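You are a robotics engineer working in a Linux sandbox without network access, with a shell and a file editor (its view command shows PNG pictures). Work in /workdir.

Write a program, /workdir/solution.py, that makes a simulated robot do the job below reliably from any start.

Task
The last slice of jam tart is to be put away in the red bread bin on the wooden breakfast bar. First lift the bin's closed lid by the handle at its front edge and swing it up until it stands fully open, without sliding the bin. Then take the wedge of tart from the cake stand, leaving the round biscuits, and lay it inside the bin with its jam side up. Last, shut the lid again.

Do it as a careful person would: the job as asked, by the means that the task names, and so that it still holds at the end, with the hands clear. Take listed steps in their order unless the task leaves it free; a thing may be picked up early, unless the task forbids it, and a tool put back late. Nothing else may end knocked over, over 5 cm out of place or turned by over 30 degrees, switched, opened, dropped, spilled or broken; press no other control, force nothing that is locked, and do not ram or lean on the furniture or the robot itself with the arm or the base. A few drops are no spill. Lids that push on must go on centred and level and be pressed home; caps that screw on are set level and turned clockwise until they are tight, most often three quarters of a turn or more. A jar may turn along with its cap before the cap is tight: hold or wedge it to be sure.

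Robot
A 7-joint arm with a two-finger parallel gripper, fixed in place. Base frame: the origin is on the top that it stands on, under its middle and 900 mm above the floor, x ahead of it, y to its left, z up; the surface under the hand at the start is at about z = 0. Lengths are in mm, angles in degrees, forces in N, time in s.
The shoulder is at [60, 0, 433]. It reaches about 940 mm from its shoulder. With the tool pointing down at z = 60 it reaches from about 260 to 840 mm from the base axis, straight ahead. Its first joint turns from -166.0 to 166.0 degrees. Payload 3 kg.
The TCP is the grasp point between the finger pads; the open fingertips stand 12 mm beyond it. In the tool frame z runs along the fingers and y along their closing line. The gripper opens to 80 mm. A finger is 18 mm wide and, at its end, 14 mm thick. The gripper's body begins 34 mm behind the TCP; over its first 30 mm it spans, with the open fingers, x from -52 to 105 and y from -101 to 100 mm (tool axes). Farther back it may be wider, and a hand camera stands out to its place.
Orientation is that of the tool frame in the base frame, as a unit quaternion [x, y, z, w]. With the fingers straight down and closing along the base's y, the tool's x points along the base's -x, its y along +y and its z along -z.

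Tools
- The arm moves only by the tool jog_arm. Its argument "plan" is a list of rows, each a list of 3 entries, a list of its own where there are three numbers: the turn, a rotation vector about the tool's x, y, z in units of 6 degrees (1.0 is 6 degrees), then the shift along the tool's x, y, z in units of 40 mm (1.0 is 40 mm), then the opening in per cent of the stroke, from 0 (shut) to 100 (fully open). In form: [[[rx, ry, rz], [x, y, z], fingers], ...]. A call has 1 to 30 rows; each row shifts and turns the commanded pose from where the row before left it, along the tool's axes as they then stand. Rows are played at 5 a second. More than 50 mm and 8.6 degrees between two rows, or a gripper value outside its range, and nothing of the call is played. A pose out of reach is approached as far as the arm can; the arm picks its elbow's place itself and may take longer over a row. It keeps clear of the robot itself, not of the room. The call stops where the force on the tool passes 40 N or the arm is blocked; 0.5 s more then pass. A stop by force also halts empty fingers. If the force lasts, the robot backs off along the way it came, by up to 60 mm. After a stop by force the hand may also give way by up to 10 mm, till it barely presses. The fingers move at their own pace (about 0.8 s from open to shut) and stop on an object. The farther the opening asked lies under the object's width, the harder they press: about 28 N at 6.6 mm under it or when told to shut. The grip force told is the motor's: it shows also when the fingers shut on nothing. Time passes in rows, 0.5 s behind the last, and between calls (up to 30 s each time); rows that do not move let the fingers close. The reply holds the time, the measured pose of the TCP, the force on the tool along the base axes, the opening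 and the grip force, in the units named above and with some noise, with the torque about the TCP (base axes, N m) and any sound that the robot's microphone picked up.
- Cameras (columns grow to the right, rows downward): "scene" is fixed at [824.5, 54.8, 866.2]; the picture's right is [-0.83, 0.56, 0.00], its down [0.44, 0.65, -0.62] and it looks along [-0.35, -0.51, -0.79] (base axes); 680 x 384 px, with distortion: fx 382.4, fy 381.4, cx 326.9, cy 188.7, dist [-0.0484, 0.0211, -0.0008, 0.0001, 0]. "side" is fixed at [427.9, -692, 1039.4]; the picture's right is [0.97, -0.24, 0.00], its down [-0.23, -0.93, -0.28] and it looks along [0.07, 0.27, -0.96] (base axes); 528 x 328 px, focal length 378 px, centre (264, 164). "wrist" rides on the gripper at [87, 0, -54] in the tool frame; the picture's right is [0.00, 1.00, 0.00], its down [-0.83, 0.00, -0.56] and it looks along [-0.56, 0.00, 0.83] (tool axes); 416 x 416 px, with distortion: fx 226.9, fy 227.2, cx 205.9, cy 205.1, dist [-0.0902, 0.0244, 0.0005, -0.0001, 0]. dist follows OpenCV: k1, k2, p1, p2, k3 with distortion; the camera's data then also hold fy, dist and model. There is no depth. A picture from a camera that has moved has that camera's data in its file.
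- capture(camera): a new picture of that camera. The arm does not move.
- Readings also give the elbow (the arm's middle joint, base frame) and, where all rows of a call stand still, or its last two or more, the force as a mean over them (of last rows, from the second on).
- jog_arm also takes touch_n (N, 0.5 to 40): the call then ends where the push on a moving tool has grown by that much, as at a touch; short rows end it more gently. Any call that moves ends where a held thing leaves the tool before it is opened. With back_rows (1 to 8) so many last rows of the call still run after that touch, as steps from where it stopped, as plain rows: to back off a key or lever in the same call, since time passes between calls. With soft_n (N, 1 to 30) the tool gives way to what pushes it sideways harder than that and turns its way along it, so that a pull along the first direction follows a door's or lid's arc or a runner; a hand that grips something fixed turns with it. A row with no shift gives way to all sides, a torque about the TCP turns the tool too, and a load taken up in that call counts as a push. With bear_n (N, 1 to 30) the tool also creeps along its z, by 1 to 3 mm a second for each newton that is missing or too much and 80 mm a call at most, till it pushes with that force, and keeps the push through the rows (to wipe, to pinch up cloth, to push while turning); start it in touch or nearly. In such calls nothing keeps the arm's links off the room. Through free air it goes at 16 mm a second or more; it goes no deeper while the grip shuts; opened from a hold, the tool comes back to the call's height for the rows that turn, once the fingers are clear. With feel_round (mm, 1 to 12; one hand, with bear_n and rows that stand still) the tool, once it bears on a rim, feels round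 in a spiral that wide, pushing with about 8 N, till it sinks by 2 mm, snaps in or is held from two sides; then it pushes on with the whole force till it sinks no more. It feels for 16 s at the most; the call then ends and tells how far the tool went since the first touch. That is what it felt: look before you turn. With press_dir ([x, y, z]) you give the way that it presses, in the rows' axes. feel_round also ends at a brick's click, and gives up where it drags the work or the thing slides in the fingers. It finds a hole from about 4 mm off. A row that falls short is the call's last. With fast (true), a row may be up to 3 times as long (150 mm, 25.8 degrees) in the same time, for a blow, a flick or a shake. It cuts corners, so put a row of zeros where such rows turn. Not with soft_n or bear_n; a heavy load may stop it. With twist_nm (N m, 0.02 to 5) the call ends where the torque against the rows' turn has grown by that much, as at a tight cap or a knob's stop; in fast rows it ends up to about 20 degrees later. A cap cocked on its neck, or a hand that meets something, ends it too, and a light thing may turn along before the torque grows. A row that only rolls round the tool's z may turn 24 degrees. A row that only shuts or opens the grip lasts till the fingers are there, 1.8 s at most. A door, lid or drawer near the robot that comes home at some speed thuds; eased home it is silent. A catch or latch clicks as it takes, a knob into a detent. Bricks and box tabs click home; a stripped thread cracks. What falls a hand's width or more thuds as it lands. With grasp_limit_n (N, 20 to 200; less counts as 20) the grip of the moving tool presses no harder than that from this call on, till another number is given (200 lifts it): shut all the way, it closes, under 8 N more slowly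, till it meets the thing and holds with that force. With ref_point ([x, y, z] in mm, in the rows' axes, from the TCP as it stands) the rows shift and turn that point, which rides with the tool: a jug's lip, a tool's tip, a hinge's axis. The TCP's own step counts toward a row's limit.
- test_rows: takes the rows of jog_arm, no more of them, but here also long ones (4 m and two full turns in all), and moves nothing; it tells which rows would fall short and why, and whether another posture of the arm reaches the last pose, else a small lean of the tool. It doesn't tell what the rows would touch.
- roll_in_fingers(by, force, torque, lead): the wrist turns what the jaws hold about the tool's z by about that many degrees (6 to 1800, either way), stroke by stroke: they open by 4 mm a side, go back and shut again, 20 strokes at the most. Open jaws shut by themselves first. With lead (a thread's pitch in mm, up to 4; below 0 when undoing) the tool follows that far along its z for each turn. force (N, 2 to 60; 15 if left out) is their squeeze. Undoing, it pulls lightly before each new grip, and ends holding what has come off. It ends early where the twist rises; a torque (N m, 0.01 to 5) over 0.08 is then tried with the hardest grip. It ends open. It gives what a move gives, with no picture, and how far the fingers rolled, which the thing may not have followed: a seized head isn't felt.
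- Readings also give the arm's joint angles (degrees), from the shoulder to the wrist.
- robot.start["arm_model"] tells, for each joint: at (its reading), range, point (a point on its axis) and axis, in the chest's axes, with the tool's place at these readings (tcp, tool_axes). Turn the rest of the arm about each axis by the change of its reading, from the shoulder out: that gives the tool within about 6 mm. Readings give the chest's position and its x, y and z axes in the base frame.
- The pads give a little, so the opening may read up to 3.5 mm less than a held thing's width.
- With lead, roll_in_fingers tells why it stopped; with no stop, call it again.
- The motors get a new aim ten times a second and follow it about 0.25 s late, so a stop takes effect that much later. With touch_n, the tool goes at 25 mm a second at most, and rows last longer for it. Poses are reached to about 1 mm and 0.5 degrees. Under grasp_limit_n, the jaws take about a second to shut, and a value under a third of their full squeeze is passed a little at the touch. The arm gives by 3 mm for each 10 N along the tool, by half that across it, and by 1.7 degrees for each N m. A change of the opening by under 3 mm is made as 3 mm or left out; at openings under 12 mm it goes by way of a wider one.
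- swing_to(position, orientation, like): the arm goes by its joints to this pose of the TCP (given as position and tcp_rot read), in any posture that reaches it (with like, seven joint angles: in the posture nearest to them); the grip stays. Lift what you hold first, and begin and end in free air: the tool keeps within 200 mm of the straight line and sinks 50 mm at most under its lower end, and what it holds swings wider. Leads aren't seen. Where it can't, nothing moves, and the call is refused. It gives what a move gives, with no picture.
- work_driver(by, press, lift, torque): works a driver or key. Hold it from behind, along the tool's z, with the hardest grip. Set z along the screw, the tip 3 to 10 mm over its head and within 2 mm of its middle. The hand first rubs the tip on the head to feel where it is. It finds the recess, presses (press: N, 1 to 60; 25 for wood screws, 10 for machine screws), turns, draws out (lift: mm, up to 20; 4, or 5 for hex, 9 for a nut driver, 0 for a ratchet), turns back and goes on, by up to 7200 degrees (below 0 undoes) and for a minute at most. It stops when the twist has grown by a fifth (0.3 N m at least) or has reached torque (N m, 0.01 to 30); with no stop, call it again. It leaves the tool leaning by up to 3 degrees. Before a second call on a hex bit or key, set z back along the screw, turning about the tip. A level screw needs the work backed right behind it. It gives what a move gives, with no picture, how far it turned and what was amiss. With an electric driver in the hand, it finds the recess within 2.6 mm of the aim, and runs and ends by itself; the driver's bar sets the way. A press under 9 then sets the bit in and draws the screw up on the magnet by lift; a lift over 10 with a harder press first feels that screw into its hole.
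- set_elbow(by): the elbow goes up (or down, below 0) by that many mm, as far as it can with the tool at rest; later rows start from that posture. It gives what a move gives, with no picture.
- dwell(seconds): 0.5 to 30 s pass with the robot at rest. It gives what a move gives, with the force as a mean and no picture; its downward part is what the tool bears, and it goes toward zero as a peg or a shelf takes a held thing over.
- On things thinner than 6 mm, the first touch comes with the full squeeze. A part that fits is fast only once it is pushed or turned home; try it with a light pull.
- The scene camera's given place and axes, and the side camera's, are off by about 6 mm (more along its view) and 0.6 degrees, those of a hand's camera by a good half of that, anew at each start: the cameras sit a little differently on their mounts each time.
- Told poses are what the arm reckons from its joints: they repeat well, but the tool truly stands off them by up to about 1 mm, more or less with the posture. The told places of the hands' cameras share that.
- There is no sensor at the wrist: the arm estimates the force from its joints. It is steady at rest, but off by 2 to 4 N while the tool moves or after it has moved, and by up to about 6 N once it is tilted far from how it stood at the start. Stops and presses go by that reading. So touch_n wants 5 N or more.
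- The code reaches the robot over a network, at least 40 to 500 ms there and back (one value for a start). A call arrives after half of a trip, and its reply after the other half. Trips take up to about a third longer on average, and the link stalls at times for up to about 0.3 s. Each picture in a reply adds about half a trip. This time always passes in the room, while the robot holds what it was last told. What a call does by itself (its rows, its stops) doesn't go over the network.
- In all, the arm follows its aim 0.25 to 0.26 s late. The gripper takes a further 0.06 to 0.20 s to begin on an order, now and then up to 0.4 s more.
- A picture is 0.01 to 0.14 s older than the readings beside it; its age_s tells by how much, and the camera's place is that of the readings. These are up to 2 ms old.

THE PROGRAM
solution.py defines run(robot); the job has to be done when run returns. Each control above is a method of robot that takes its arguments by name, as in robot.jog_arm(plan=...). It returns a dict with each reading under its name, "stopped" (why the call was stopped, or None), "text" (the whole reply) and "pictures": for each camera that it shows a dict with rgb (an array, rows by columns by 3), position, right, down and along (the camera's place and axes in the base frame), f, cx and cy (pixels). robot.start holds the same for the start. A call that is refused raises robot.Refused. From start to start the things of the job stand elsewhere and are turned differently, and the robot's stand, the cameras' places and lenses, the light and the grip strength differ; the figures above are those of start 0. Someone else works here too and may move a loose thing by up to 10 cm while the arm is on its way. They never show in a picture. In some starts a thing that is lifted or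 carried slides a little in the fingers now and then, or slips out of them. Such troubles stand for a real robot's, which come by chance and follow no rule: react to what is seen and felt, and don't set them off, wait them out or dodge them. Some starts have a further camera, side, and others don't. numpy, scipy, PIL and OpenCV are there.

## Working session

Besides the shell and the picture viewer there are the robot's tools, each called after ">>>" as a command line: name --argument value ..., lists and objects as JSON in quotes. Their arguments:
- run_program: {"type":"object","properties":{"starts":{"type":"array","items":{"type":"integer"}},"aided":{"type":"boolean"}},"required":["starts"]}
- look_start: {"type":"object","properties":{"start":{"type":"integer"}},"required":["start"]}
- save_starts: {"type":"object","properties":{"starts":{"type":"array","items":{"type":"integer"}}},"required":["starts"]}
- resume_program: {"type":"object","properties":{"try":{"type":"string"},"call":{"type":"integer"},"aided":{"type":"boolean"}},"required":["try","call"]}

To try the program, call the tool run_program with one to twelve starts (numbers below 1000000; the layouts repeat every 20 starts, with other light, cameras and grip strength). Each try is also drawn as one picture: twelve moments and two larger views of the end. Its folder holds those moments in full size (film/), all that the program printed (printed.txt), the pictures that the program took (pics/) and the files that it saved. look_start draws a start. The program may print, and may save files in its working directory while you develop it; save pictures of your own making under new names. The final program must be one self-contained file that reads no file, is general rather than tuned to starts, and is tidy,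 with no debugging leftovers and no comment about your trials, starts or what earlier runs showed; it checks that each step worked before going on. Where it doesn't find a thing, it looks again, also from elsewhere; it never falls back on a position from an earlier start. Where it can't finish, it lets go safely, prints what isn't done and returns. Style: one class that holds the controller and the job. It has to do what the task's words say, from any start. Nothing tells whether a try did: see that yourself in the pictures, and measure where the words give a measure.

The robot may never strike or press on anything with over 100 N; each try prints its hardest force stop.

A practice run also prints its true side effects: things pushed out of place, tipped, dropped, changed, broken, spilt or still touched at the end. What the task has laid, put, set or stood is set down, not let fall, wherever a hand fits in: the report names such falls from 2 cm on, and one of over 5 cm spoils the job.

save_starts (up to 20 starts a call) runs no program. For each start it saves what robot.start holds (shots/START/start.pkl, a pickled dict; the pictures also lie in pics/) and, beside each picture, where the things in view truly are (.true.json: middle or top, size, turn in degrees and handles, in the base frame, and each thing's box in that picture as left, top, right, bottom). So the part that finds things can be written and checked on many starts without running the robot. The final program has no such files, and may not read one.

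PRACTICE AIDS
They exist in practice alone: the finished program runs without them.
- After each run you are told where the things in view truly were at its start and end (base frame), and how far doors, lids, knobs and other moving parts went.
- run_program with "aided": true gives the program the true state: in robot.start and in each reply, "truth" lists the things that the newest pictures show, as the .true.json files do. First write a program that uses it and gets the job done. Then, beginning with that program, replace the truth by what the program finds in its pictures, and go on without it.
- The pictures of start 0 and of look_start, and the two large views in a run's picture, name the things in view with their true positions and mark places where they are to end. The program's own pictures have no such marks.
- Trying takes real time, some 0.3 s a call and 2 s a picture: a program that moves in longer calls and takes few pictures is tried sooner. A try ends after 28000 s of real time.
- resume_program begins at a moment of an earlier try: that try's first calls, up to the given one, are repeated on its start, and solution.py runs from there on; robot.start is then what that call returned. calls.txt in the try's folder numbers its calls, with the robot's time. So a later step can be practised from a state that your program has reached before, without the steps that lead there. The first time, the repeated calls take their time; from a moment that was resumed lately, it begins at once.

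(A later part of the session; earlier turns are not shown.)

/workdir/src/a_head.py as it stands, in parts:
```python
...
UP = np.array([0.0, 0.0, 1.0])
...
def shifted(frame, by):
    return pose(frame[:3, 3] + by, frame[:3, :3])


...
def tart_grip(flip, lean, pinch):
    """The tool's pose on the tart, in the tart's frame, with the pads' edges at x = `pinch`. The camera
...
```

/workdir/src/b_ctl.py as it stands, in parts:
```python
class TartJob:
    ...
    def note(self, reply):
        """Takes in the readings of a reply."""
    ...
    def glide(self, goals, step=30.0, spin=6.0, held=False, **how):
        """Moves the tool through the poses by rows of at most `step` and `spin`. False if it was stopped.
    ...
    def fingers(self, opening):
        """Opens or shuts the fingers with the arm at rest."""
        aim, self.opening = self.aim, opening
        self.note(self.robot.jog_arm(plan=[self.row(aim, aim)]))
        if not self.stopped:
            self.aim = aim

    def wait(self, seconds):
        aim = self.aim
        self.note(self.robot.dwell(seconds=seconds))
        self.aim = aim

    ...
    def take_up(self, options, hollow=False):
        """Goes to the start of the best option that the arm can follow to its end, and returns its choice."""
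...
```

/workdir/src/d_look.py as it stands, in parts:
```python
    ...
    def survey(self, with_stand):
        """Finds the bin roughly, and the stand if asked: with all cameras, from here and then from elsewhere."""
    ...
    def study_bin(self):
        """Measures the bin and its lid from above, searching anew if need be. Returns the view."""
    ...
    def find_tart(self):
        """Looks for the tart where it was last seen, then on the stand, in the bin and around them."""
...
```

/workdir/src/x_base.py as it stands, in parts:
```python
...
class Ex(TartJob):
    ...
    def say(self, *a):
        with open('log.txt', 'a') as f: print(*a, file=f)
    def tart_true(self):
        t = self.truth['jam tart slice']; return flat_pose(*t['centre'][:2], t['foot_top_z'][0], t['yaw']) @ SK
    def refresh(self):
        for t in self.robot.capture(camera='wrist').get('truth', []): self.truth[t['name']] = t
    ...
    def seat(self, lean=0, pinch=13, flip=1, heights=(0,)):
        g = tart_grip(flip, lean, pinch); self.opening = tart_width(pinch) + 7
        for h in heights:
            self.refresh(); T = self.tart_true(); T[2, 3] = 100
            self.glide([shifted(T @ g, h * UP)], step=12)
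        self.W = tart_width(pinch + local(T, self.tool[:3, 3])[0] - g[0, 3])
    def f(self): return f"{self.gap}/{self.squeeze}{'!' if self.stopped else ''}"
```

>>> run_program --starts '[140,26,136]' --aided true

```text
start 140: the program ran to its end; ended at 135 s after 111 calls; force stops 0; side effects: tart slice broken; picture: runs/042_start140/film.png
truly, at the start (base frame, mm): bread bin lid middle [674.0, -382.0, 136.0], turned to -0.0 degrees (shut 0.0, open 78.0); jam tart slice middle [382.0, -660.0, 109.0], turned -117.0 degrees; bread bin middle [730.0, -417.0, 113.0], turned -122.0 degrees; nutcracker lever middle [466.0, 265.0, 180.0], turned to 0.1 degrees (shut 0.0, open 55.0)
truly, at the end (base frame, mm): bread bin lid middle [674.0, -382.0, 136.0], turned to -0.0 degrees (shut 0.0, open 78.0); jam tart slice middle [352.0, -627.0, 104.0], turned -118.0 degrees; bread bin middle [730.0, -417.0, 113.0], turned -122.0 degrees; cake stand middle [429.0, -674.0, 63.0], turned -129.0 degrees; chocolate chip biscuit middle [446.0, -685.0, 106.0], turned -149.0 degrees; dipped biscuit middle [474.0, -632.0, 106.0], turned -149.0 degrees; dipped biscuit middle [494.0, -666.0, 112.0], turned -150.0 degrees; cocoa biscuit middle [440.0, -747.0, 106.0], turned -149.0 degrees; hard cheese piece middle [180.0, -471.0, 25.0], turned -117.0 degrees; hard cheese piece middle [126.0, -538.0, 25.0], turned -118.0 degrees; olive wood board middle [128.0, -512.0, 7.0], turned -129.0 degrees; hard cheese piece middle [130.0, -486.0, 25.0], turned -117.0 degrees; glass dome middle [251.0, -947.0, 91.0], turned -129.0 degrees; juice glass middle [30.0, -729.0, 48.0], turned -129.0 degrees; calculator divide key middle [256.0, -305.0, 16.0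], slid to -0.0 (shut 0.0, open 3.0); calculator key 9 middle [268.0, -285.0, 16.0], slid to -0.0 (shut 0.0, open 3.0)
truly, parts that move: bread bin lid turns from 0 (shut) to 78 (open) degrees: -0 at the start, -0 to -0 on the way, -0 at the end; nutcracker lever turns from 0 (shut) to 55 (open) degrees: 0.1 at the start, 0.1 to 0.1 on the way, 0.1 at the end; calculator divide key slides from 0 (shut) to 3 (open) mm: -0 at the start, -0 to -0 on the way, -0 at the end; calculator key 9 slides from 0 (shut) to 3 (open) mm: -0 at the start, -0 to -0 on the way, -0 at the end

start 26: the program ran to its end; ended at 118 s after 109 calls; force stops 0; side effects: tart slice broken; picture: runs/042_start26/film.png
truly, at the start (base frame, mm): bread bin lid middle [275.0, -216.0, 136.0], turned to -0.0 degrees (shut 0.0, open 78.0); jam tart slice middle [288.0, -676.0, 109.0], turned -73.0 degrees; bread bin middle [342.0, -210.0, 113.0], turned -85.0 degrees; dipped biscuit middle [334.0, -593.0, 106.0], turned -105.0 degrees; dipped biscuit middle [360.0, -612.0, 117.0], turned -105.0 degrees; chocolate chip biscuit middle [351.0, -651.0, 106.0], turned -105.0 degrees
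truly, at the end (base frame, mm): bread bin lid middle [275.0, -216.0, 136.0], turned to -0.0 degrees (shut 0.0, open 78.0); jam tart slice middle [289.0, -685.0, 107.0], turned -74.0 degrees; bread bin middle [342.0, -210.0, 113.0], turned -85.0 degrees; cake stand middle [331.0, -655.0, 63.0], turned -85.0 degrees; chocolate chip biscuit middle [353.0, -650.0, 106.0], turned -105.0 degrees; cocoa biscuit middle [391.0, -699.0, 106.0], turned -105.0 degrees; dipped biscuit middle [335.0, -593.0, 106.0], turned -105.0 degrees; dipped biscuit middle [376.0, -603.0, 112.0], turned -99.0 degrees; hard cheese piece middle [23.0, -806.0, 25.0], turned -73.0 degrees; hard cheese piece middle [30.0, -892.0, 25.0], turned -75.0 degrees; hard cheese piece middle [-4.0, -851.0, 25.0], turned -73.0 degrees; olive wood board middle [13.0, -872.0, 7.0], turned -85.0 degrees; calculator middle [-59.0, -602.0, 7.0], turned -77.0 degrees; hard cheese piece middle [3.0, -937.0, 25.0], turned -107.0 degrees; glass dome middle [403.0, -1101.0, 91.0], turned -85.0 degrees
truly, parts that move: bread bin lid turns from 0 (shut) to 78 (open) degrees: -0 at the start, -0 to -0 on the way, -0 at the end; calculator divide key slides from 0 (shut) to 3 (open) mm: -0 at the start, -0 to -0 on the way, -0 at the end; calculator key 9 slides from 0 (shut) to 3 (open) mm: -0 at the start, -0 to -0 on the way, -0 at the end; calculator key 8 slides from 0 (shut) to 3 (open) mm: -0 at the start, -0 to -0 on the way, -0 at the end; calculator times key slides from 0 (shut) to 3 (open) mm: -0 at the start, -0 to -0 on the way, -0 at the end

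start 136: the program ran to its end; ended at 114 s after 109 calls; force stops 0; side effects: tart slice broken; picture: runs/042_start136/film.png
truly, at the start (base frame, mm): bread bin lid middle [313.0, -350.0, 136.0], turned to -0.0 degrees (shut 0.0, open 78.0); jam tart slice middle [250.0, -760.0, 109.0], turned -80.0 degrees; bread bin middle [379.0, -355.0, 113.0], turned -94.0 degrees; dipped biscuit middle [305.0, -682.0, 106.0], turned -112.0 degrees; dipped biscuit middle [329.0, -704.0, 117.0], turned -111.0 degrees; chocolate chip biscuit middle [315.0, -742.0, 106.0], turned -112.0 degrees; calculator key 8 middle [-69.0, -488.0, 16.0], slid to -0.0 (shut 0.0, open 3.0); calculator key 9 middle [-66.0, -512.0, 16.0], slid to -0.0 (shut 0.0, open 3.0); calculator key 7 middle [-71.0, -464.0, 16.0], slid to -0.0 (shut 0.0, open 3.0); calculator divide key middle [-64.0, -536.0, 16.0], slid to -0.0 (shut 0.0, open 3.0); cake stand middle [295.0, -743.0, 63.0], turned -92.0 degrees
truly, at the end (base frame, mm): bread bin lid middle [313.0, -350.0, 136.0], turned to -0.0 degrees (shut 0.0, open 78.0); jam tart slice middle [221.0, -743.0, 104.0], turned -80.0 degrees; bread bin middle [379.0, -355.0, 113.0], turned -94.0 degrees; cake stand middle [295.0, -743.0, 63.0], turned -92.0 degrees; chocolate chip biscuit middle [316.0, -742.0, 106.0], turned -112.0 degrees; dipped biscuit middle [305.0, -682.0, 106.0], turned -112.0 degrees; dipped biscuit middle [329.0, -703.0, 117.0], turned -111.0 degrees; cocoa biscuit middle [348.0, -794.0, 106.0], turned -112.0 degrees; hard cheese piece middle [-24.0, -714.0, 25.0], turned -80.0 degrees; hard cheese piece middle [-27.0, -800.0, 25.0], turned -81.0 degrees; olive wood board middle [-41.0,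 -778.0, 7.0], turned -92.0 degrees; hard cheese piece middle [-55.0, -756.0, 25.0], turned -80.0 degrees; hard cheese piece middle [-58.0, -842.0, 25.0], turned -113.0 degrees; glass dome middle [319.0, -1051.0, 91.0], turned -92.0 degrees; juice glass middle [11.0, -1010.0, 48.0], turned -92.0 degrees; calculator divide key middle [-64.0, -536.0, 16.0], slid to -0.0 (shut 0.0, open 3.0)
truly, parts that move: bread bin lid turns from 0 (shut) to 78 (open) degrees: -0 at the start, -0 to -0 on the way, -0 at the end; calculator key 8 slides from 0 (shut) to 3 (open) mm: -0 at the start, -0 to -0 on the way, -0 at the end; calculator key 9 slides from 0 (shut) to 3 (open) mm: -0 at the start, -0 to -0 on the way, -0 at the end; calculator key 7 slides from 0 (shut) to 3 (open) mm: -0 at the start, -0 to -0 on the way, -0 at the end; calculator divide key slides from 0 (shut) to 3 (open) mm: -0 at the start, -0 to -0 on the way, -0 at the end
```

```bash
cd /workdir && for d in runs/042_*; do echo $d; cat $d/log.txt; done
```

```text
runs/042_start136
1.5 12 41.0 41.0/0.0 41.0/0.1 41.0/0.1z0 41.0/0.0z2 41.0/0.1z8 41.2/0.3z19 41.5/0.9z22 41.3/0.7 [26.  18.6 24.8] t0 41.3/0.6 [26.2 18.8 25.5] t0
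1.5 0 41.0 41.0/0.2 41.0/0.0 41.0/0.0z0 41.0/0.0z1 41.0/0.0z2 41.0/0.5z2 40.7/0.0z12 40.7/0.2 [ 3.2 -0.2 24. ] t0 41.1/0.0 [ 4.3 -0.1 25.4] t0
2.5 12 40.0 40.0/0.0 40.0/0.1 40.0/0.0z1 40.0/0.0z1 40.0/0.0z2 40.0/0.0z2 40.2/0.2z8 40.3/0.5 [ 3.3  0.3 24.1] t1 40.0/0.1 [ 2.3 -0.2 26.6] t0
2.5 0 40.0 40.0/0.1 40.0/0.1 40.0/0.0z1 40.0/0.0z0 40.0/0.0z1 40.0/0.0z3 40.2/0.2z13 40.2/0.3 [ 3.3  0.3 24.1] t0 40.0/0.0 [ 4.1  0.3 25.3] t0
3.5 12 39.0 39.1/0.0 39.1/0.1 39.1/0.1z2 39.1/0.1z2 39.1/0.0z1 39.3/0.2z3 39.3/0.4z8 39.3/0.3 [ 3.3 -0.4 23.7] t1 39.1/0.0 [ 3.1 -0.4 27.1] t0
3.5 0 39.0 39.3/0.1 39.3/0.1 39.3/0.1z1 39.3/0.2z1 39.3/0.0z0 39.3/0.3z5 39.1/0.1z13 39.1/0.1 [ 4.4  1.1 23.9] t0 39.1/0.0 [ 4.7  0.5 25.4] t0
runs/042_start140
1.5 12 41.0 41.0/0.0 41.0/0.0 41.0/0.1z0 41.1/0.9z3 41.2/0.7z8 41.2/0.3z14 41.5/1.9z23 41.5/2.0 [17.2 27.9 25. ] t0 40.8/0.0 [17.2 27.4 25.8] t0
1.5 0 41.0 41.0/0.0 41.0/0.0 41.0/0.1z1 41.0/0.0z1 41.0/0.1z1 41.0/0.1z2 41.2/0.9z12 41.2/0.6 [ 4.4  0.9 23.6] t0 41.0/0.1 [ 3.8  0.9 24.1] t0
2.5 12 40.0 40.0/0.0 40.0/0.0 40.0/0.0z2 40.0/0.0z2 40.0/0.0z2 40.0/0.0z1 40.0/0.5z5 40.2/0.9 [ 2.   0.1 24.6] t1 40.0/0.1 [ 3.  -0.4 28. ] t0
2.5 0 40.0 40.0/0.1 40.0/0.0 40.0/0.0z-0 40.0/0.0z-0 40.0/0.1z-1 40.0/0.0z4 40.0/0.0z12 40.0/0.0 [ 3.6  0.9 24. ] t0 40.0/0.0 [ 4.   0.5 24.5] t0
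3.5 12 39.0 39.1/0.1 39.1/0.2 39.1/0.0z-0 39.1/0.1z-1 39.1/0.1z-1 39.1/0.0z0 39.3/0.4z6 39.3/1.1 [ 2.6  1.1 24.4] t2 39.1/0.0 [ 1.6 -0.2 27.7] t0
3.5 0 39.0 39.1/0.0 39.1/0.1 39.1/0.0z1 39.1/0.1z0 39.1/0.0z0 39.3/0.3z2 39.4/1.5z12 39.4/1.3 [ 4.   0.5 24.1] t0 39.1/0.1 [ 3.7 -0.1 24.4] t0
runs/042_start26
1.5 12 41.0 40.9/0.0 40.9/0.0 40.9/0.2z-1 40.9/0.0z0 40.9/0.2z2 41.4/1.1z9 40.9/1.6z16 40.5/0.1 [-3.  -0.3 16.8] t2 40.5/0.0 [-2.7 -0.1 21.2] t2
1.5 0 41.0 40.5/0.0 40.5/0.1 40.5/0.1z0 40.5/0.1z1 40.5/0.1z-1 40.5/0.1z6 40.5/0.4z19 40.5/0.3 [ 4.4  0.9 26.3] t2 40.5/0.4 [ 3.8  0.5 26.6] t2
2.5 12 40.0 39.7/0.0 39.7/0.0 39.7/0.1z-1 39.7/0.0z0 39.7/0.1z-1 39.7/0.2z6 39.9/1.5z10 39.9/1.9 [ 2.4  0.4 26.2] t3 39.7/0.3 [ 2.1  0.1 25.9] t2
2.5 0 40.0 39.7/0.0 39.7/0.2 39.7/0.0z-1 39.7/0.1z0 39.7/0.2z1 39.7/0.1z7 39.7/0.0z21 39.7/0.1 [ 2.5 -0.4 25.9] t2 39.7/0.0 [ 3.3  0.2 26. ] t2
3.5 12 39.0 38.6/0.0 38.6/0.0 38.6/0.1z0 38.6/0.0z1 38.6/0.1z1 38.6/0.1z2 39.1/2.0z10 39.1/2.0 [ 2.6  0.7 26.5] t3 38.9/0.4 [ 1.5 -0.3 26.4] t2
3.5 0 39.0 38.9/0.1 38.9/0.1 38.9/0.0z-1 38.9/0.0z-0 38.9/0.0z1 38.9/0.0z4 38.9/0.1z17 38.9/0.0 [ 4.4 -0.8 26.1] t2 38.9/0.1 [ 4.3 -0.9 26.1] t2
```

```bash
cd /workdir && cat > src/x6.py <<'E'
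def run(robot):
    j = Ex(robot)
    def rows(*os, dz=0.2, **k):
        j.opening = os[-1]; t = j.clock
        j.note(robot.jog_arm(plan=[[[0,0,0],[0,0,-dz/40*(-1)**i],o/0.8] for i, o in enumerate(os)], **k)); return f'{j.f()}({j.clock-t:.1f}s)'
    for d in (0.5, 1.0, 1.4, 1.6, 2.0, 2.5, 2.9):
        j.fingers(50); a = rows(40, 40 + d); j.wait(0.5); b = j.f(); j.fingers(50); j.fingers(40); j.fingers(40 + d); j.say('air', d, a, b, j.f())
    j.fingers(80)
    j.survey(with_stand=True); j.study_bin(); j.find_tart(); j.refresh()
    g = tart_grip(1, 12, 13); T = j.tart_true()
    j.take_up([(1, 0, [shifted(T @ g, 90 * UP), T @ g])]); j.seat(12, heights=(50, 25, 25, 0))
    for k in range(18):
        s = (1.5, 2.2, 3.0)[k // 6]; d = (1.4, 1.4, 0)[k % 3]
        j.seat(12); a = j.W - s; out = [rows(a, a + d, a + d, a + d)]
        for i in range(3):
            j.wait(0.5); out.append(j.f())
        j.say(s, d, round(a, 1), *out)
        j.fingers(j.W + 7)
    j.glide([shifted(j.tool, 40 * UP)])
E
cat src/a_head.py src/a2_see.py src/b_ctl.py src/c_plan.py src/d_look.py src/e_job.py src/x_base.py src/x6.py > solution.py
```

```text
(no output)
```

>>> run_program --starts '[140,26]' --aided true

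```text
start 140: the program ran to its end; ended at 223 s after 193 calls; force stops 1, the hardest at 41 N; side effects: biscuit was pushed out of place; picture: runs/043_start140/film.png
truly, at the start (base frame, mm): bread bin lid middle [674.0, -382.0, 136.0], turned to -0.0 degrees (shut 0.0, open 78.0); jam tart slice middle [382.0, -660.0, 109.0], turned -117.0 degrees; bread bin middle [730.0, -417.0, 113.0], turned -122.0 degrees; nutcracker lever middle [466.0, 265.0, 180.0], turned to 0.1 degrees (shut 0.0, open 55.0)
truly, at the end (base frame, mm): bread bin lid middle [674.0, -382.0, 136.0], turned to -0.0 degrees (shut 0.0, open 78.0); jam tart slice middle [383.0, -655.0, 109.0], turned -117.0 degrees; bread bin middle [730.0, -417.0, 113.0], turned -122.0 degrees; chocolate chip biscuit middle [444.0, -691.0, 106.0], turned -141.0 degrees; cake stand middle [428.0, -674.0, 63.0], turned -129.0 degrees; dipped biscuit middle [473.0, -631.0, 106.0], turned -149.0 degrees; cocoa biscuit middle [439.0, -747.0, 106.0], turned -149.0 degrees; dipped biscuit middle [506.0, -666.0, 111.0], turned 172.0 degrees; hard cheese piece middle [180.0, -471.0, 25.0], turned -117.0 degrees; hard cheese piece middle [126.0, -538.0, 25.0], turned -118.0 degrees; glass dome middle [251.0, -947.0, 91.0], turned -129.0 degrees; olive wood board middle [128.0, -512.0, 7.0], turned -129.0 degrees; hard cheese piece middle [130.0, -486.0, 25.0], turned -117.0 degrees; juice glass middle [30.0, -729.0, 48.0], turned -129.0 degrees; calculator divide key middle [256.0, -305.0, 16.0], slid to -0.0 (shut 0.0, open 3.0); calculator key 9 middle [268.0, -285.0, 16.0], slid to -0.0 (shut 0.0, open 3.0)
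truly, parts that move: bread bin lid turns from 0 (shut) to 78 (open) degrees: -0 at the start, -0 to -0 on the way, -0 at the end; nutcracker lever turns from 0 (shut) to 55 (open) degrees: 0.1 at the start, 0.1 to 0.1 on the way, 0.1 at the end; calculator divide key slides from 0 (shut) to 3 (open) mm: -0 at the start, -0 to -0 on the way, -0 at the end; calculator key 9 slides from 0 (shut) to 3 (open) mm: -0 at the start, -0 to -0 on the way, -0 at the end

start 26: the program ran to its end; ended at 194 s after 191 calls; force stops 0; side effects: none; picture: runs/043_start26/film.png
truly, at the start (base frame, mm): bread bin lid middle [275.0, -216.0, 136.0], turned to -0.0 degrees (shut 0.0, open 78.0); jam tart slice middle [288.0, -676.0, 109.0], turned -73.0 degrees; bread bin middle [342.0, -210.0, 113.0], turned -85.0 degrees; dipped biscuit middle [334.0, -593.0, 106.0], turned -105.0 degrees; dipped biscuit middle [360.0, -612.0, 117.0], turned -105.0 degrees; chocolate chip biscuit middle [351.0, -651.0, 106.0], turned -105.0 degrees
truly, at the end (base frame, mm): bread bin lid middle [275.0, -216.0, 136.0], turned to -0.0 degrees (shut 0.0, open 78.0); jam tart slice middle [288.0, -668.0, 109.0], turned -74.0 degrees; bread bin middle [342.0, -210.0, 113.0], turned -85.0 degrees; chocolate chip biscuit middle [355.0, -649.0, 106.0], turned -106.0 degrees; cake stand middle [331.0, -655.0, 63.0], turned -85.0 degrees; dipped biscuit middle [334.0, -593.0, 106.0], turned -105.0 degrees; dipped biscuit middle [363.0, -610.0, 116.0], turned -101.0 degrees; cocoa biscuit middle [389.0, -700.0, 106.0], turned -105.0 degrees; hard cheese piece middle [23.0, -806.0, 25.0], turned -73.0 degrees; hard cheese piece middle [30.0, -892.0, 25.0],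 turned -75.0 degrees; hard cheese piece middle [-4.0, -851.0, 25.0], turned -73.0 degrees; olive wood board middle [13.0, -872.0, 7.0], turned -85.0 degrees; calculator middle [-59.0, -602.0, 7.0], turned -77.0 degrees; hard cheese piece middle [3.0, -937.0, 25.0], turned -107.0 degrees
truly, parts that move: bread bin lid turns from 0 (shut) to 78 (open) degrees: -0 at the start, -0 to -0 on the way, -0 at the end; calculator divide key slides from 0 (shut) to 3 (open) mm: -0 at the start, -0 to -0 on the way, -0 at the end; calculator key 9 slides from 0 (shut) to 3 (open) mm: -0 at the start, -0 to -0 on the way, -0 at the end; calculator key 8 slides from 0 (shut) to 3 (open) mm: -0 at the start, -0 to -0 on the way, -0 at the end; calculator times key slides from 0 (shut) to 3 (open) mm: -0 at the start, -0 to -0 on the way, -0 at the end
```

```bash
cd /workdir && for d in runs/043_*; do echo $d; cat $d/log.txt; done
```

```text
runs/043_start140
air 0.5 40.0/0.1(1.3s) 40.0/0.1 40.0/0.1
air 1.0 40.0/0.1(1.3s) 40.0/0.2 40.0/0.0
air 1.4 40.0/0.0(1.3s) 40.0/0.1 40.0/0.2
air 1.6 40.0/0.1(1.3s) 40.0/0.1 40.0/0.0
air 2.0 43.0/0.0(1.8s) 43.0/0.1 43.0/0.0
air 2.5 43.0/0.0(1.8s) 43.0/0.1 43.0/0.0
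air 2.9 43.0/0.1(1.8s) 43.0/0.2 43.0/0.0
1.5 1.4 41.1 43.2/0.1(1.9s) 42.2/0.1 42.2/0.4 42.2/0.6
1.5 1.4 41.2 43.4/0.2(1.9s) 41.6/0.8 41.6/0.6 41.6/0.3
1.5 0 40.9 40.8/0.8!(1.4s) 40.8/0.5 40.8/0.7 40.8/0.7
1.5 1.4 40.9 42.6/0.0(2.2s) 42.6/0.1 42.6/0.0 42.6/0.0
1.5 1.4 40.9 41.0/0.7(1.7s) 41.0/0.8 41.0/0.9 41.0/1.2
1.5 0 41.1 39.9/1.1!(1.1s) 39.8/1.1 39.8/1.8 39.8/1.6
2.2 1.4 40.3 40.0/1.0(1.7s) 40.0/1.2 40.0/0.9 40.0/1.2
2.2 1.4 40.4 40.3/0.5(1.8s) 40.3/0.7 40.3/0.9 40.3/0.8
2.2 0 40.2 33.1/11.1!(1.3s) 39.9/0.8 39.9/0.1 39.9/1.0
2.2 1.4 40.2 40.0/0.9(1.7s) 40.0/0.4 40.0/0.4 40.0/0.7
2.2 1.4 40.2 40.0/0.8(1.7s) 40.0/0.4 40.0/0.6 40.0/0.2
2.2 0 40.5 40.3/0.8!(1.4s) 40.3/0.5 40.3/1.2 40.3/0.7
3.0 1.4 39.7 39.5/0.6(1.8s) 39.5/0.8 39.5/1.4 39.5/0.8
3.0 1.4 39.5 41.9/0.0(1.9s) 41.9/0.1 41.9/0.0 41.9/0.0
3.0 0 39.7 38.2/2.8!(1.4s) 39.6/0.8 39.6/0.7 39.6/1.0
3.0 1.4 39.3 41.0/0.0(1.9s) 41.0/0.1 41.0/0.2 41.0/0.1
3.0 1.4 39.6 40.0/0.3(1.8s) 40.0/0.2 40.0/0.3 40.0/0.1
3.0 0 39.5 39.3/0.6!(1.4s) 39.3/1.0 39.3/0.1 39.3/0.4
runs/043_start26
air 0.5 39.9/0.1(1.2s) 39.9/0.0 39.9/0.1
air 1.0 39.9/0.1(1.4s) 39.9/0.2 39.9/0.1
air 1.4 39.9/0.0(1.2s) 39.9/0.1 39.9/0.0
air 1.6 39.9/0.1(1.2s) 39.9/0.1 39.9/0.1
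air 2.0 43.0/0.0(1.7s) 43.0/0.0 43.0/0.0
air 2.5 43.0/0.0(1.8s) 43.0/0.1 43.0/0.1
air 2.9 43.0/0.0(1.7s) 43.0/0.1 43.0/0.2
1.5 1.4 41.1 43.0/0.1(1.6s) 41.6/27.3 42.6/0.0 42.6/0.3
1.5 1.4 41.1 42.6/0.0(2.2s) 42.6/0.0 42.6/0.1 42.6/0.0
1.5 0 40.9 40.9/0.4!(1.7s) 40.9/0.4 40.9/0.6 40.9/0.6
1.5 1.4 40.9 42.6/0.1(1.8s) 42.6/0.0 42.6/0.1 42.6/0.1
1.5 1.4 40.8 40.7/0.9(1.6s) 40.7/0.5 40.7/0.4 40.7/0.8
1.5 0 40.9 40.9/0.6(1.6s) 40.9/0.5 40.9/0.5 40.9/1.0
2.2 1.4 40.7 42.4/0.1(1.8s) 42.4/0.1 42.4/0.0 42.4/0.0
2.2 1.4 40.9 40.7/0.9(1.8s) 40.7/1.0 40.7/1.4 40.7/1.3
2.2 0 39.7 38.2/2.5!(1.2s) 38.2/1.6 38.2/1.6 38.2/1.8
2.2 1.4 40.5 40.3/0.4(1.8s) 40.3/0.4 40.3/0.7 40.3/0.8
2.2 1.4 40.4 42.2/0.2(1.8s) 42.2/0.5 42.2/0.3 42.2/0.2
2.2 0 40.7 39.3/1.3(1.6s) 39.3/1.4 39.3/1.8 39.3/1.7
3.0 1.4 39.2 41.6/0.0(1.8s) 39.9/1.0 39.9/0.9 39.9/1.8
3.0 1.4 39.6 42.2/0.1(1.8s) 40.9/1.1 38.0/26.2 41.8/0.6
3.0 0 39.9 38.2/2.1!(1.2s) 38.2/1.7 38.2/1.5 38.2/1.7
3.0 1.4 39.9 40.3/0.4(1.6s) 40.3/0.8 40.3/0.8 40.3/1.1
3.0 1.4 39.3 39.7/0.4(1.6s) 39.7/1.5 39.7/0.6 39.7/0.7
3.0 0 39.1 38.9/1.1!(1.2s) 38.9/1.2 38.9/1.3 38.9/1.1
```

```bash
cd /workdir && grep -l roll_in_fingers runs/*/solution.py dev/*.py | head; echo; grep -l grasp_limit runs/*/solution.py dev/*.py | head -20; for d in $(grep -l grasp_limit runs/*/solution.py | head -3); do echo $d; grep -n grasp_limit $d | cut -c1-220; head -c 1800 $(dirname $d)/printed.txt; done
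```

```text
runs/013_start71/solution.py

runs/010_start0/solution.py
runs/010_start0/solution.py
24:        print('limit',lim,g(52,grasp_limit_n=lim)); robot.dwell(seconds=3)
limit 20 51.8/0.0
   46 46.1/0.1 | 45.8 46.2 45.8 45.8 45.2 45.5 45.5 | 46.1/0.0
   42.8 37.4/12.0! | 42.1 42.8 42.8 42.1 42.5 | 42.8/1.3
   39.6 38.2/1.8! | 39.4 40.1 39.5 40.1 39.8 | 40.0/1.7
limit 20 51.8/0.2
   45 45.0/0.0 | 44.7 44.4 44.4 44.4 44.7 44.3 44.7 | 45.0/0.0
   41.8 41.0/1.0! | 40.6 40.6 40.6 40.6 40.6 | 41.0/1.6
   38.6 39.2/3.2 | 39.0 39.4 39.4 39.4 39.4 | 38.9/2.9
limit 20 51.8/0.1
   44 45.0/0.1 | 44.3 44.3 44.3 44.4 44.3 44.3 44.3 | 45.0/0.0
   40.8 41.0/2.8 | 40.9 40.2 40.5 40.5 40.5 | 40.7/1.7
limit 20 51.8/0.0
   43 44.6/0.1 | 44.7 44.7 44.7 44.7 44.7 44.7 44.7 | 44.6/0.1
   39.8 40.7/2.5 | 40.5 40.5 40.2 40.2 40.5 | 40.3/1.8
limit 200 52.6/0.1
   46 46.4/0.1 | 46.2 45.8 46.2 45.8 45.8 46.2 45.8 | 46.4/0.1
   42.8 42.8/0.6 | 42.8 42.5 42.5 42.4 42.4 | 42.8/1.0
   39.6 40.0/2.9 | 39.5 39.5 39.5 39.5 39.5 | 39.6/2.3
limit 200 51.8/0.1
   45 44.6/0.0 | 44.7 44.7 44.7 44.7 44.7 44.3 44.7 | 44.6/0.0
   41.8 41.4/2.0! | 41.0 41.0 41.0 41.0 41.0 | 41.4/1.6
   38.6 38.9/9.7 | 37.2 34.5 37.9 38.7 39.3 | 38.9/2.1
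limit 200 51.8/0.0
   44 43.9/0.1 | 43.9 43.6 43.5 43.6 43.9 43.9 43.9 | 43.9/0.2
   40.8 35.3/11.1! | 40.6 40.6 41.0 40.6 40.9 | 41.0/1.3
limit 200 51.8/0.1
   43 42.8/0.2 | 42.8 42.8 42.8 42.8 42.8 42.8 42.8 | 42.8/0.0
   39.8 39.2/2.8! | 39.4 39.4 39.4 39.4 39.4 | 39.2/2.0
```

```bash
cd /workdir && grep -n -B3 -A6 roll_in_fingers runs/013_start71/solution.py | cut -c1-220; head -c 2500 runs/013_start71/printed.txt; cat > src/x6.py <<'E'
def run(robot):
    j = Ex(robot)
    def rows(*os, dz=0.2, **k):
        j.opening = os[-1]; t = j.clock
        j.note(robot.jog_arm(plan=[[[0,0,0],[0,0,-dz/40*(-1)**i],o/0.8] for i, o in enumerate(os)], **k)); return f'{j.f()}({j.clock-t:.1f}s)'
    for d in (1.8, 1.9, 1.95):
        j.fingers(50); a = rows(40, 40 + d); j.say('air', d, a)
    j.fingers(80)
    j.survey(with_stand=True); j.study_bin(); j.find_tart(); j.refresh()
    g = tart_grip(1, 12, 13); T = j.tart_true()
    j.take_up([(1, 0, [shifted(T @ g, 90 * UP), T @ g])]); j.seat(12, heights=(50, 50, 25, 25, 0))
    for k in range(18):
        s = (1.6, 2.3, 3.0)[k % 3]; d = 1.9; lean = (12, 0)[k // 3 % 2]
        j.seat(lean, heights=(2, 0.5)); a = j.W - s; out = [rows(a, a + d, a + d, a + d)]
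        F = []
        for i in range(5):
            j.wait(0.5); F.append(j.squeeze)
        j.say(s, lean, round(a, 1), *out, f'end {j.gap - a:+.1f} F {np.median(F):.1f} max {max(F)}')
        j.fingers(j.W + 6)
    j.glide([shifted(j.tool, 40 * UP)])
E
cat src/a_head.py src/a2_see.py src/b_ctl.py src/c_plan.py src/d_look.py src/e_job.py src/x_base.py src/x6.py > solution.py
```

```text
1-import numpy as np
2-def run(robot):
3-    def f(l): return f"{l['finger_gap']}/{l['finger_force']}{'!' if l['stopped'] else ''} {l['position']}"
4:    l=robot.roll_in_fingers(by=-8,force=4,lead=-1)
5-    print(f(l),l['stopped'],[k for k in l if k not in robot.start][:6]); print(l['text'][-420:])
6-    for i in range(3): print(f(robot.dwell(seconds=1)))
7-    robot.capture(camera='wrist')
42.6/0.0 [292.4, -575.0, 113.3] None ['mean force', 'fingers rolled', 'strokes']
12.8
position: [292.4, -575.0, 113.3]
tcp_rot: [0.543, 0.84, -0.001, -0.001]
ft_force: [1.4, -0.8, 0.3]
mean force: [1.27, -0.87, 0.24]
moment: [0.02, 0.19, -0.03]
finger_gap: 42.6
finger_force: 0.0
joint angles: [-35.8, 48.9, -32.5, 106.4, 41.7, 37.3, -28.1]
elbow: [263.9, -202.1, 587.9]
chest position: [0.0, -0.2, 433.0]
chest axes: [[1.0, 0.0, 0.0], [0.0, 1.0, 0.0], [0.0, 0.0, 1.0]]
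fingers rolled: -8.0
strokes: 1
42.6/0.1 [292.4, -575.0, 113.3]
42.6/0.0 [292.4, -575.0, 113.3]
42.6/0.1 [292.5, -575.0, 113.3]
```

>>> run_program --starts '[140,26]' --aided true

```text
start 140: the program ran to its end; ended at 259 s after 231 calls; force stops 0; side effects: none; picture: runs/044_start140/film.png
truly, at the start (base frame, mm): bread bin lid middle [674.0, -382.0, 136.0], turned to -0.0 degrees (shut 0.0, open 78.0); jam tart slice middle [382.0, -660.0, 109.0], turned -117.0 degrees; bread bin middle [730.0, -417.0, 113.0], turned -122.0 degrees; nutcracker lever middle [466.0, 265.0, 180.0], turned to 0.1 degrees (shut 0.0, open 55.0)
truly, at the end (base frame, mm): bread bin lid middle [674.0, -382.0, 136.0], turned to -0.0 degrees (shut 0.0, open 78.0); jam tart slice middle [383.0, -657.0, 109.0], turned -117.0 degrees; bread bin middle [730.0, -417.0, 113.0], turned -122.0 degrees; chocolate chip biscuit middle [445.0, -690.0, 106.0], turned -155.0 degrees; cake stand middle [428.0, -674.0, 63.0], turned -129.0 degrees; dipped biscuit middle [473.0, -631.0, 106.0], turned -149.0 degrees; cocoa biscuit middle [439.0, -747.0, 106.0], turned -149.0 degrees; dipped biscuit middle [500.0, -668.0, 111.0], turned -145.0 degrees; hard cheese piece middle [180.0, -471.0, 25.0], turned -117.0 degrees; hard cheese piece middle [126.0, -538.0, 25.0], turned -118.0 degrees; glass dome middle [251.0, -947.0, 91.0], turned -129.0 degrees; olive wood board middle [128.0, -512.0, 7.0], turned -129.0 degrees; hard cheese piece middle [130.0, -486.0, 25.0], turned -117.0 degrees; juice glass middle [30.0, -729.0, 48.0], turned -129.0 degrees; calculator divide key middle [256.0, -305.0, 16.0], slid to -0.0 (shut 0.0, open 3.0); calculator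 key 9 middle [268.0, -285.0, 16.0], slid to -0.0 (shut 0.0, open 3.0)
truly, parts that move: bread bin lid turns from 0 (shut) to 78 (open) degrees: -0 at the start, -0 to -0 on the way, -0 at the end; nutcracker lever turns from 0 (shut) to 55 (open) degrees: 0.1 at the start, 0.1 to 0.1 on the way, 0.1 at the end; calculator divide key slides from 0 (shut) to 3 (open) mm: -0 at the start, -0 to -0 on the way, -0 at the end; calculator key 9 slides from 0 (shut) to 3 (open) mm: -0 at the start, -0 to -0 on the way, -0 at the end

start 26: the program ran to its end; ended at 222 s after 229 calls; force stops 0; side effects: none; picture: runs/044_start26/film.png
truly, at the start (base frame, mm): bread bin lid middle [275.0, -216.0, 136.0], turned to -0.0 degrees (shut 0.0, open 78.0); jam tart slice middle [288.0, -676.0, 109.0], turned -73.0 degrees; bread bin middle [342.0, -210.0, 113.0], turned -85.0 degrees; dipped biscuit middle [334.0, -593.0, 106.0], turned -105.0 degrees; dipped biscuit middle [360.0, -612.0, 117.0], turned -105.0 degrees; chocolate chip biscuit middle [351.0, -651.0, 106.0], turned -105.0 degrees
truly, at the end (base frame, mm): bread bin lid middle [275.0, -216.0, 136.0], turned to -0.0 degrees (shut 0.0, open 78.0); jam tart slice middle [289.0, -670.0, 109.0], turned -73.0 degrees; bread bin middle [342.0, -210.0, 113.0], turned -85.0 degrees; chocolate chip biscuit middle [357.0, -652.0, 106.0], turned -108.0 degrees; cake stand middle [331.0, -655.0, 63.0], turned -85.0 degrees; dipped biscuit middle [334.0, -593.0, 106.0], turned -106.0 degrees; cocoa biscuit middle [389.0, -700.0, 106.0], turned -105.0 degrees; dipped biscuit middle [375.0, -601.0, 112.0], turned -109.0 degrees; hard cheese piece middle [23.0, -806.0, 25.0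], turned -73.0 degrees; hard cheese piece middle [30.0, -892.0, 25.0], turned -75.0 degrees; hard cheese piece middle [-4.0, -851.0, 25.0], turned -73.0 degrees; olive wood board middle [13.0, -872.0, 7.0], turned -85.0 degrees; calculator middle [-59.0, -602.0, 7.0], turned -77.0 degrees; hard cheese piece middle [3.0, -937.0, 25.0], turned -107.0 degrees; glass dome middle [403.0, -1101.0, 91.0], turned -85.0 degrees
truly, parts that move: bread bin lid turns from 0 (shut) to 78 (open) degrees: -0 at the start, -0 to -0 on the way, -0 at the end; calculator divide key slides from 0 (shut) to 3 (open) mm: -0 at the start, -0 to -0 on the way, -0 at the end; calculator key 9 slides from 0 (shut) to 3 (open) mm: -0 at the start, -0 to -0 on the way, -0 at the end; calculator key 8 slides from 0 (shut) to 3 (open) mm: -0 at the start, -0 to -0 on the way, -0 at the end; calculator times key slides from 0 (shut) to 3 (open) mm: -0 at the start, -0 to -0 on the way, -0 at the end
```

```bash
cd /workdir && for d in runs/044_*; do echo $d; sort -s -k1,1 $d/log.txt; done
```

```text
runs/044_start140
1.6 12 40.9 42.6/0.1(2.1s) end +1.7 F 0.3 max 0.5
1.6 0 41.0 43.7/0.0(1.8s) end +2.7 F 0.0 max 0.1
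1.6 12 40.8 43.6/0.1(2.2s) end +2.8 F 0.0 max 0.1
1.6 0 40.7 43.4/0.1(1.8s) end +2.7 F 0.0 max 0.1
1.6 12 40.5 43.6/0.0(2.2s) end +3.1 F 0.0 max 0.1
1.6 0 41.0 43.9/0.1(1.8s) end +2.9 F 0.0 max 0.1
2.3 12 40.2 41.9/0.1(2.3s) end +1.7 F 0.1 max 0.2
2.3 0 40.1 43.0/0.0(2.3s) end +2.9 F 0.1 max 0.2
2.3 12 40.3 42.0/0.0(2.1s) end +1.7 F 0.1 max 0.1
2.3 0 40.2 40.6/0.8(6.4s) end +0.4 F 0.6 max 1.2
2.3 12 40.1 42.2/0.1(1.9s) end +2.1 F 0.0 max 0.1
2.3 0 40.0 40.2/1.3(1.9s) end +0.2 F 1.0 max 1.3
3.0 12 39.6 41.6/0.1(1.9s) end +2.0 F 0.1 max 0.1
3.0 0 39.1 39.5/1.2(1.8s) end +0.3 F 1.7 max 2.1
3.0 12 39.3 42.2/0.1(2.3s) end +2.9 F 0.1 max 0.2
3.0 0 39.6 41.3/0.0(1.9s) end +1.7 F 0.0 max 0.1
3.0 12 39.0 41.0/0.1(1.9s) end +2.0 F 0.1 max 0.1
3.0 0 39.7 40.3/0.2(1.7s) end +0.6 F 0.6 max 1.2
air 1.8 40.0/0.1(1.3s)
air 1.9 43.0/0.1(1.8s)
air 1.95 43.0/0.1(2.0s)
runs/044_start26
1.6 12 40.1 40.1/1.5(1.6s) end -0.0 F 1.7 max 2.3
1.6 0 40.7 42.4/0.0(1.8s) end +1.7 F 0.1 max 0.1
1.6 12 41.0 41.4/0.4(6.2s) end +0.4 F 0.5 max 0.8
1.6 0 41.5 44.3/0.1(2.5s) end +2.8 F 0.1 max 0.1
1.6 12 40.6 40.9/1.0(1.5s) end +0.3 F 0.6 max 0.9
1.6 0 41.4 41.8/0.5(1.6s) end +0.4 F 0.1 max 0.5
2.3 12 40.6 43.7/0.0(2.1s) end +2.0 F 0.9 max 1.4
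2.3 0 39.9 42.8/0.1(1.6s) end +2.9 F 0.0 max 0.2
2.3 12 40.1 42.4/0.3(1.8s) end +2.3 F 0.4 max 0.7
2.3 0 40.3 40.7/0.6(1.6s) end +0.4 F 0.9 max 1.7
2.3 12 40.4 43.5/0.0(1.6s) end +3.1 F 0.0 max 0.1
2.3 0 40.5 40.9/0.2(1.6s) end +0.4 F 0.6 max 0.7
3.0 12 39.1 40.9/6.5(2.1s) end +1.6 F 0.7 max 0.9
3.0 0 39.1 42.2/0.1(1.7s) end +3.1 F 0.1 max 0.1
3.0 12 40.0 42.6/0.1(1.8s) end +2.2 F 0.2 max 0.5
3.0 0 39.5 39.9/1.1(1.6s) end +0.4 F 0.5 max 1.4
3.0 12 39.8 42.6/0.1(2.1s) end +2.8 F 0.0 max 0.1
3.0 0 39.7 42.0/0.1(2.0s) end +2.3 F 0.0 max 0.1
air 1.8 39.9/0.1(1.2s)
air 1.9 43.0/0.1(1.7s)
air 1.95 43.0/0.0(1.7s)
```

```bash
cd /workdir && sed -i 's/d = 1.9;/d = 1.75;/; s/for d in (1.8, 1.9, 1.95)/for d in (1.75,)/' src/x6.py && cat src/a_head.py src/a2_see.py src/b_ctl.py src/c_plan.py src/d_look.py src/e_job.py src/x_base.py src/x6.py > solution.py
```

```text
(no output)
```

>>> run_program --starts '[142,145]' --aided true

```text
start 142: the program ran to its end; ended at 269 s after 223 calls; force stops 0; side effects: none; picture: runs/045_start142/film.png
truly, at the start (base frame, mm): bread bin lid middle [88.0, 744.0, 136.0], turned to -0.0 degrees (shut 0.0, open 78.0); jam tart slice middle [512.0, 713.0, 109.0], turned 5.0 degrees; bread bin middle [85.0, 810.0, 113.0], turned 3.0 degrees; grater presser middle [438.0, 174.0, 196.0], turned to -0.0 degrees (shut 0.0, open 120.0); grater crank middle [422.0, 182.0, 121.0], turned to -0.0 degrees (shut 0.0, open 360.0); calculator divide key middle [308.0, 366.0, 16.0], slid to -0.0 (shut 0.0, open 3.0); calculator key 9 middle [284.0, 365.0, 16.0], slid to -0.0 (shut 0.0, open 3.0); calculator times key middle [308.0, 341.0, 16.0], slid to -0.0 (shut 0.0, open 3.0); calculator key 6 middle [284.0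, 341.0, 16.0], slid to -0.0 (shut 0.0, open 3.0); calculator key 8 middle [260.0, 365.0, 16.0], slid to -0.0 (shut 0.0, open 3.0); calculator minus key middle [309.0, 317.0, 16.0], slid to -0.0 (shut 0.0, open 3.0); calculator key 5 middle [260.0, 340.0, 16.0], slid to -0.0 (shut 0.0, open 3.0); calculator key 3 middle [285.0, 316.0, 16.0], slid to -0.0 (shut 0.0, open 3.0); calculator key 7 middle [236.0, 364.0, 16.0], slid to -0.0 (shut 0.0, open 3.0); calculator plus key middle [309.0, 292.0, 16.0], slid to -0.0 (shut 0.0, open 3.0); calculator key 2 middle [261.0, 316.0, 16.0], slid to -0.0 (shut 0.0, open 3.0)
truly, at the end (base frame, mm): bread bin lid middle [88.0, 744.0, 136.0], turned to -0.0 degrees (shut 0.0, open 78.0); jam tart slice middle [512.0, 713.0, 109.0], turned 5.0 degrees; bread bin middle [85.0, 810.0, 113.0], turned 3.0 degrees; dipped biscuit middle [462.0, 796.0, 117.0], turned -26.0 degrees; chocolate chip biscuit middle [499.0, 779.0, 106.0], turned -27.0 degrees; dipped biscuit middle [439.0, 774.0, 106.0], turned -27.0 degrees; cake stand middle [499.0, 759.0, 63.0], turned -7.0 degrees; cocoa biscuit middle [555.0, 807.0, 106.0], turned -27.0 degrees; hard cheese piece middle [488.0, 391.0, 25.0], turned 5.0 degrees; hard cheese piece middle [574.0, 381.0, 25.0], turned 4.0 degrees; glass dome middle [853.0, 705.0, 91.0], turned -7.0 degrees; hard cheese piece middle [528.0, 356.0, 25.0], turned 6.0 degrees; olive wood board middle [551.0, 368.0, 7.0], turned -7.0 degrees
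truly, parts that move: bread bin lid turns from 0 (shut) to 78 (open) degrees: -0 at the start, -0 to -0 on the way, -0 at the end; grater presser turns from 0 (shut) to 120 (open) degrees: -0 at the start, -0 to -0 on the way, -0 at the end; grater crank turns from 0 (shut) to 360 (open) degrees: -0 at the start, -0 to -0 on the way, -0 at the end; calculator divide key slides from 0 (shut) to 3 (open) mm: -0 at the start, -0 to -0 on the way, -0 at the end; calculator key 9 slides from 0 (shut) to 3 (open) mm: -0 at the start, -0 to -0 on the way, -0 at the end; calculator times key slides from 0 (shut) to 3 (open) mm: -0 at the start, -0 to -0 on the way, -0 at the end; calculator key 6 slides from 0 (shut) to 3 (open) mm: -0 at the start, -0 to -0 on the way, -0 at the end; calculator key 8 slides from 0 (shut) to 3 (open) mm: -0 at the start, -0 to -0 on the way, -0 at the end

start 145: the program ran to its end; ended at 261 s after 224 calls; force stops 0; side effects: none; picture: runs/045_start145/film.png
truly, at the start (base frame, mm): bread bin lid middle [348.0, 655.0, 136.0], turned to -0.0 degrees (shut 0.0, open 78.0); jam tart slice middle [710.0, 272.0, 109.0], turned -35.0 degrees; bread bin middle [396.0, 700.0, 113.0], turned -47.0 degrees; nutcracker lever middle [-61.0, 347.0, 180.0], turned to 0.1 degrees (shut 0.0, open 55.0)
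truly, at the end (base frame, mm): bread bin lid middle [348.0, 655.0, 136.0], turned to -0.0 degrees (shut 0.0, open 78.0); jam tart slice middle [676.0, 270.0, 109.0], turned -35.0 degrees; bread bin middle [396.0, 700.0, 113.0], turned -47.0 degrees; chocolate chip biscuit middle [744.0, 331.0, 106.0], turned -67.0 degrees; cake stand middle [731.0, 316.0, 63.0], turned -47.0 degrees; dipped biscuit middle [695.0, 366.0, 106.0], turned -67.0 degrees; dipped biscuit middle [729.0, 371.0, 116.0], turned -64.0 degrees; cocoa biscuit middle [804.0, 316.0, 106.0], turned -67.0 degrees; calculator divide key middle [473.0, 56.0, 16.0], slid to -0.0 (shut 0.0, open 3.0); calculator key 9 middle [454.0, 71.0, 16.0], slid to -0.0 (shut 0.0, open 3.0); calculator key 7 middle [417.0, 102.0, 16.0], slid to -0.0 (shut 0.0, open 3.0); hard cheese piece middle [626.0, -43.0, 25.0], turned -35.0 degrees; calculator middle [436.0, 68.0, 7.0], turned -39.0 degrees; calculator times key middle [457.0, 37.0, 16.0], slid to -0.0 (shut 0.0, open 3.0); calculator key 4 middle [401.0, 83.0, 16.0], slid to -0.0 (shut 0.0, open 3.0); calculator minus key middle [441.0, 18.0, 16.0], slid to -0.0 (shut 0.0, open 3.0)
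truly, parts that move: bread bin lid turns from 0 (shut) to 78 (open) degrees: -0 at the start, -0 to -0 on the way, -0 at the end; nutcracker lever turns from 0 (shut) to 55 (open) degrees: 0.1 at the start, 0.1 to 0.1 on the way, 0.1 at the end; calculator divide key slides from 0 (shut) to 3 (open) mm: -0 at the start, -0 to -0 on the way, -0 at the end; calculator key 9 slides from 0 (shut) to 3 (open) mm: -0 at the start, -0 to -0 on the way, -0 at the end; calculator key 8 slides from 0 (shut) to 3 (open) mm: -0 at the start, -0 to -0 on the way, -0 at the end; calculator key 7 slides from 0 (shut) to 3 (open) mm: -0 at the start, -0 to -0 on the way, -0 at the end; calculator times key slides from 0 (shut) to 3 (open) mm: -0 at the start, -0 to -0 on the way, -0 at the end; calculator key 6 slides from 0 (shut) to 3 (open) mm: -0 at the start, -0 to -0 on the way, -0 at the end
```

```bash
cd /workdir && for d in runs/045_*; do echo $d; sort -s -k1,1 $d/log.txt; done
```

```text
runs/045_start142
1.6 12 22.3 25.0/0.0(2.5s) end +2.7 F 0.0 max 0.1
1.6 0 22.0 21.9/0.1(2.0s) end -0.1 F 0.0 max 0.1
1.6 12 23.4 26.0/0.1(2.0s) end +2.6 F 0.0 max 0.1
1.6 0 23.2 26.0/0.1(2.3s) end +2.8 F 0.0 max 0.1
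1.6 12 24.2 27.0/0.0(2.3s) end +2.8 F 0.1 max 0.2
1.6 0 23.3 26.0/0.1(2.2s) end +2.7 F 0.0 max 0.2
2.3 12 21.2 24.0/0.1(2.3s) end +2.8 F 0.1 max 0.1
2.3 0 21.2 24.0/0.1(2.1s) end +2.8 F 0.1 max 0.1
2.3 12 23.4 26.0/0.0(2.5s) end +2.6 F 0.1 max 0.1
2.3 0 22.6 23.0/0.1(1.8s) end +0.4 F 0.1 max 0.1
2.3 12 23.5 24.0/0.1(2.0s) end +0.5 F 0.0 max 0.1
2.3 0 22.6 23.0/0.1(2.0s) end +0.4 F 0.1 max 0.1
3.0 12 20.1 23.0/0.2(2.0s) end +2.9 F 0.0 max 0.2
3.0 0 20.5 21.1/0.0(2.0s) end +0.6 F 0.0 max 0.1
3.0 12 22.7 23.0/0.1(2.1s) end +0.3 F 0.1 max 0.1
3.0 0 21.9 21.9/0.0(2.1s) end +0.0 F 0.1 max 0.1
3.0 12 22.8 23.0/0.0(2.4s) end +0.2 F 0.0 max 0.2
3.0 0 21.9 21.9/0.1(2.1s) end -0.0 F 0.1 max 0.1
air 1.75 40.0/0.0(1.4s)
runs/045_start145
1.6 12 40.9 41.2/0.7(1.8s) end +0.3 F 0.7 max 1.4
1.6 0 40.5 41.0/0.7(1.8s) end +0.5 F 1.0 max 1.2
1.6 12 40.3 40.5/0.7(1.8s) end +0.2 F 0.6 max 0.9
1.6 0 41.5 43.2/0.0(2.0s) end +1.7 F 0.1 max 0.1
1.6 12 40.6 42.8/0.0(2.0s) end +2.2 F 0.0 max 0.1
1.6 0 41.0 43.0/0.1(2.0s) end +2.0 F 0.0 max 0.1
2.3 12 40.0 40.5/0.9(1.8s) end +0.5 F 0.5 max 1.1
2.3 0 39.9 40.0/0.4(1.9s) end +0.1 F 1.0 max 1.4
2.3 12 40.4 40.5/0.8(1.9s) end +0.1 F 0.8 max 1.1
2.3 0 40.3 40.5/0.4(1.9s) end +0.2 F 0.2 max 0.8
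2.3 12 40.1 43.0/0.1(2.3s) end +2.9 F 0.0 max 0.2
2.3 0 40.1 40.2/0.9(1.8s) end +0.1 F 0.8 max 0.9
3.0 12 39.5 39.8/0.9(2.0s) end +0.3 F 1.0 max 1.4
3.0 0 39.4 41.0/0.0(1.9s) end +1.8 F 0.4 max 0.7
3.0 12 39.0 42.0/0.0(2.3s) end +3.0 F 0.1 max 0.1
3.0 0 39.6 39.8/1.1(1.8s) end +0.2 F 0.9 max 1.4
3.0 12 38.8 39.5/1.3(1.8s) end +0.4 F 0.8 max 1.6
3.0 0 39.2 39.5/0.6(1.8s) end +0.3 F 1.0 max 1.6
air 1.75 40.0/0.1(1.4s)
```

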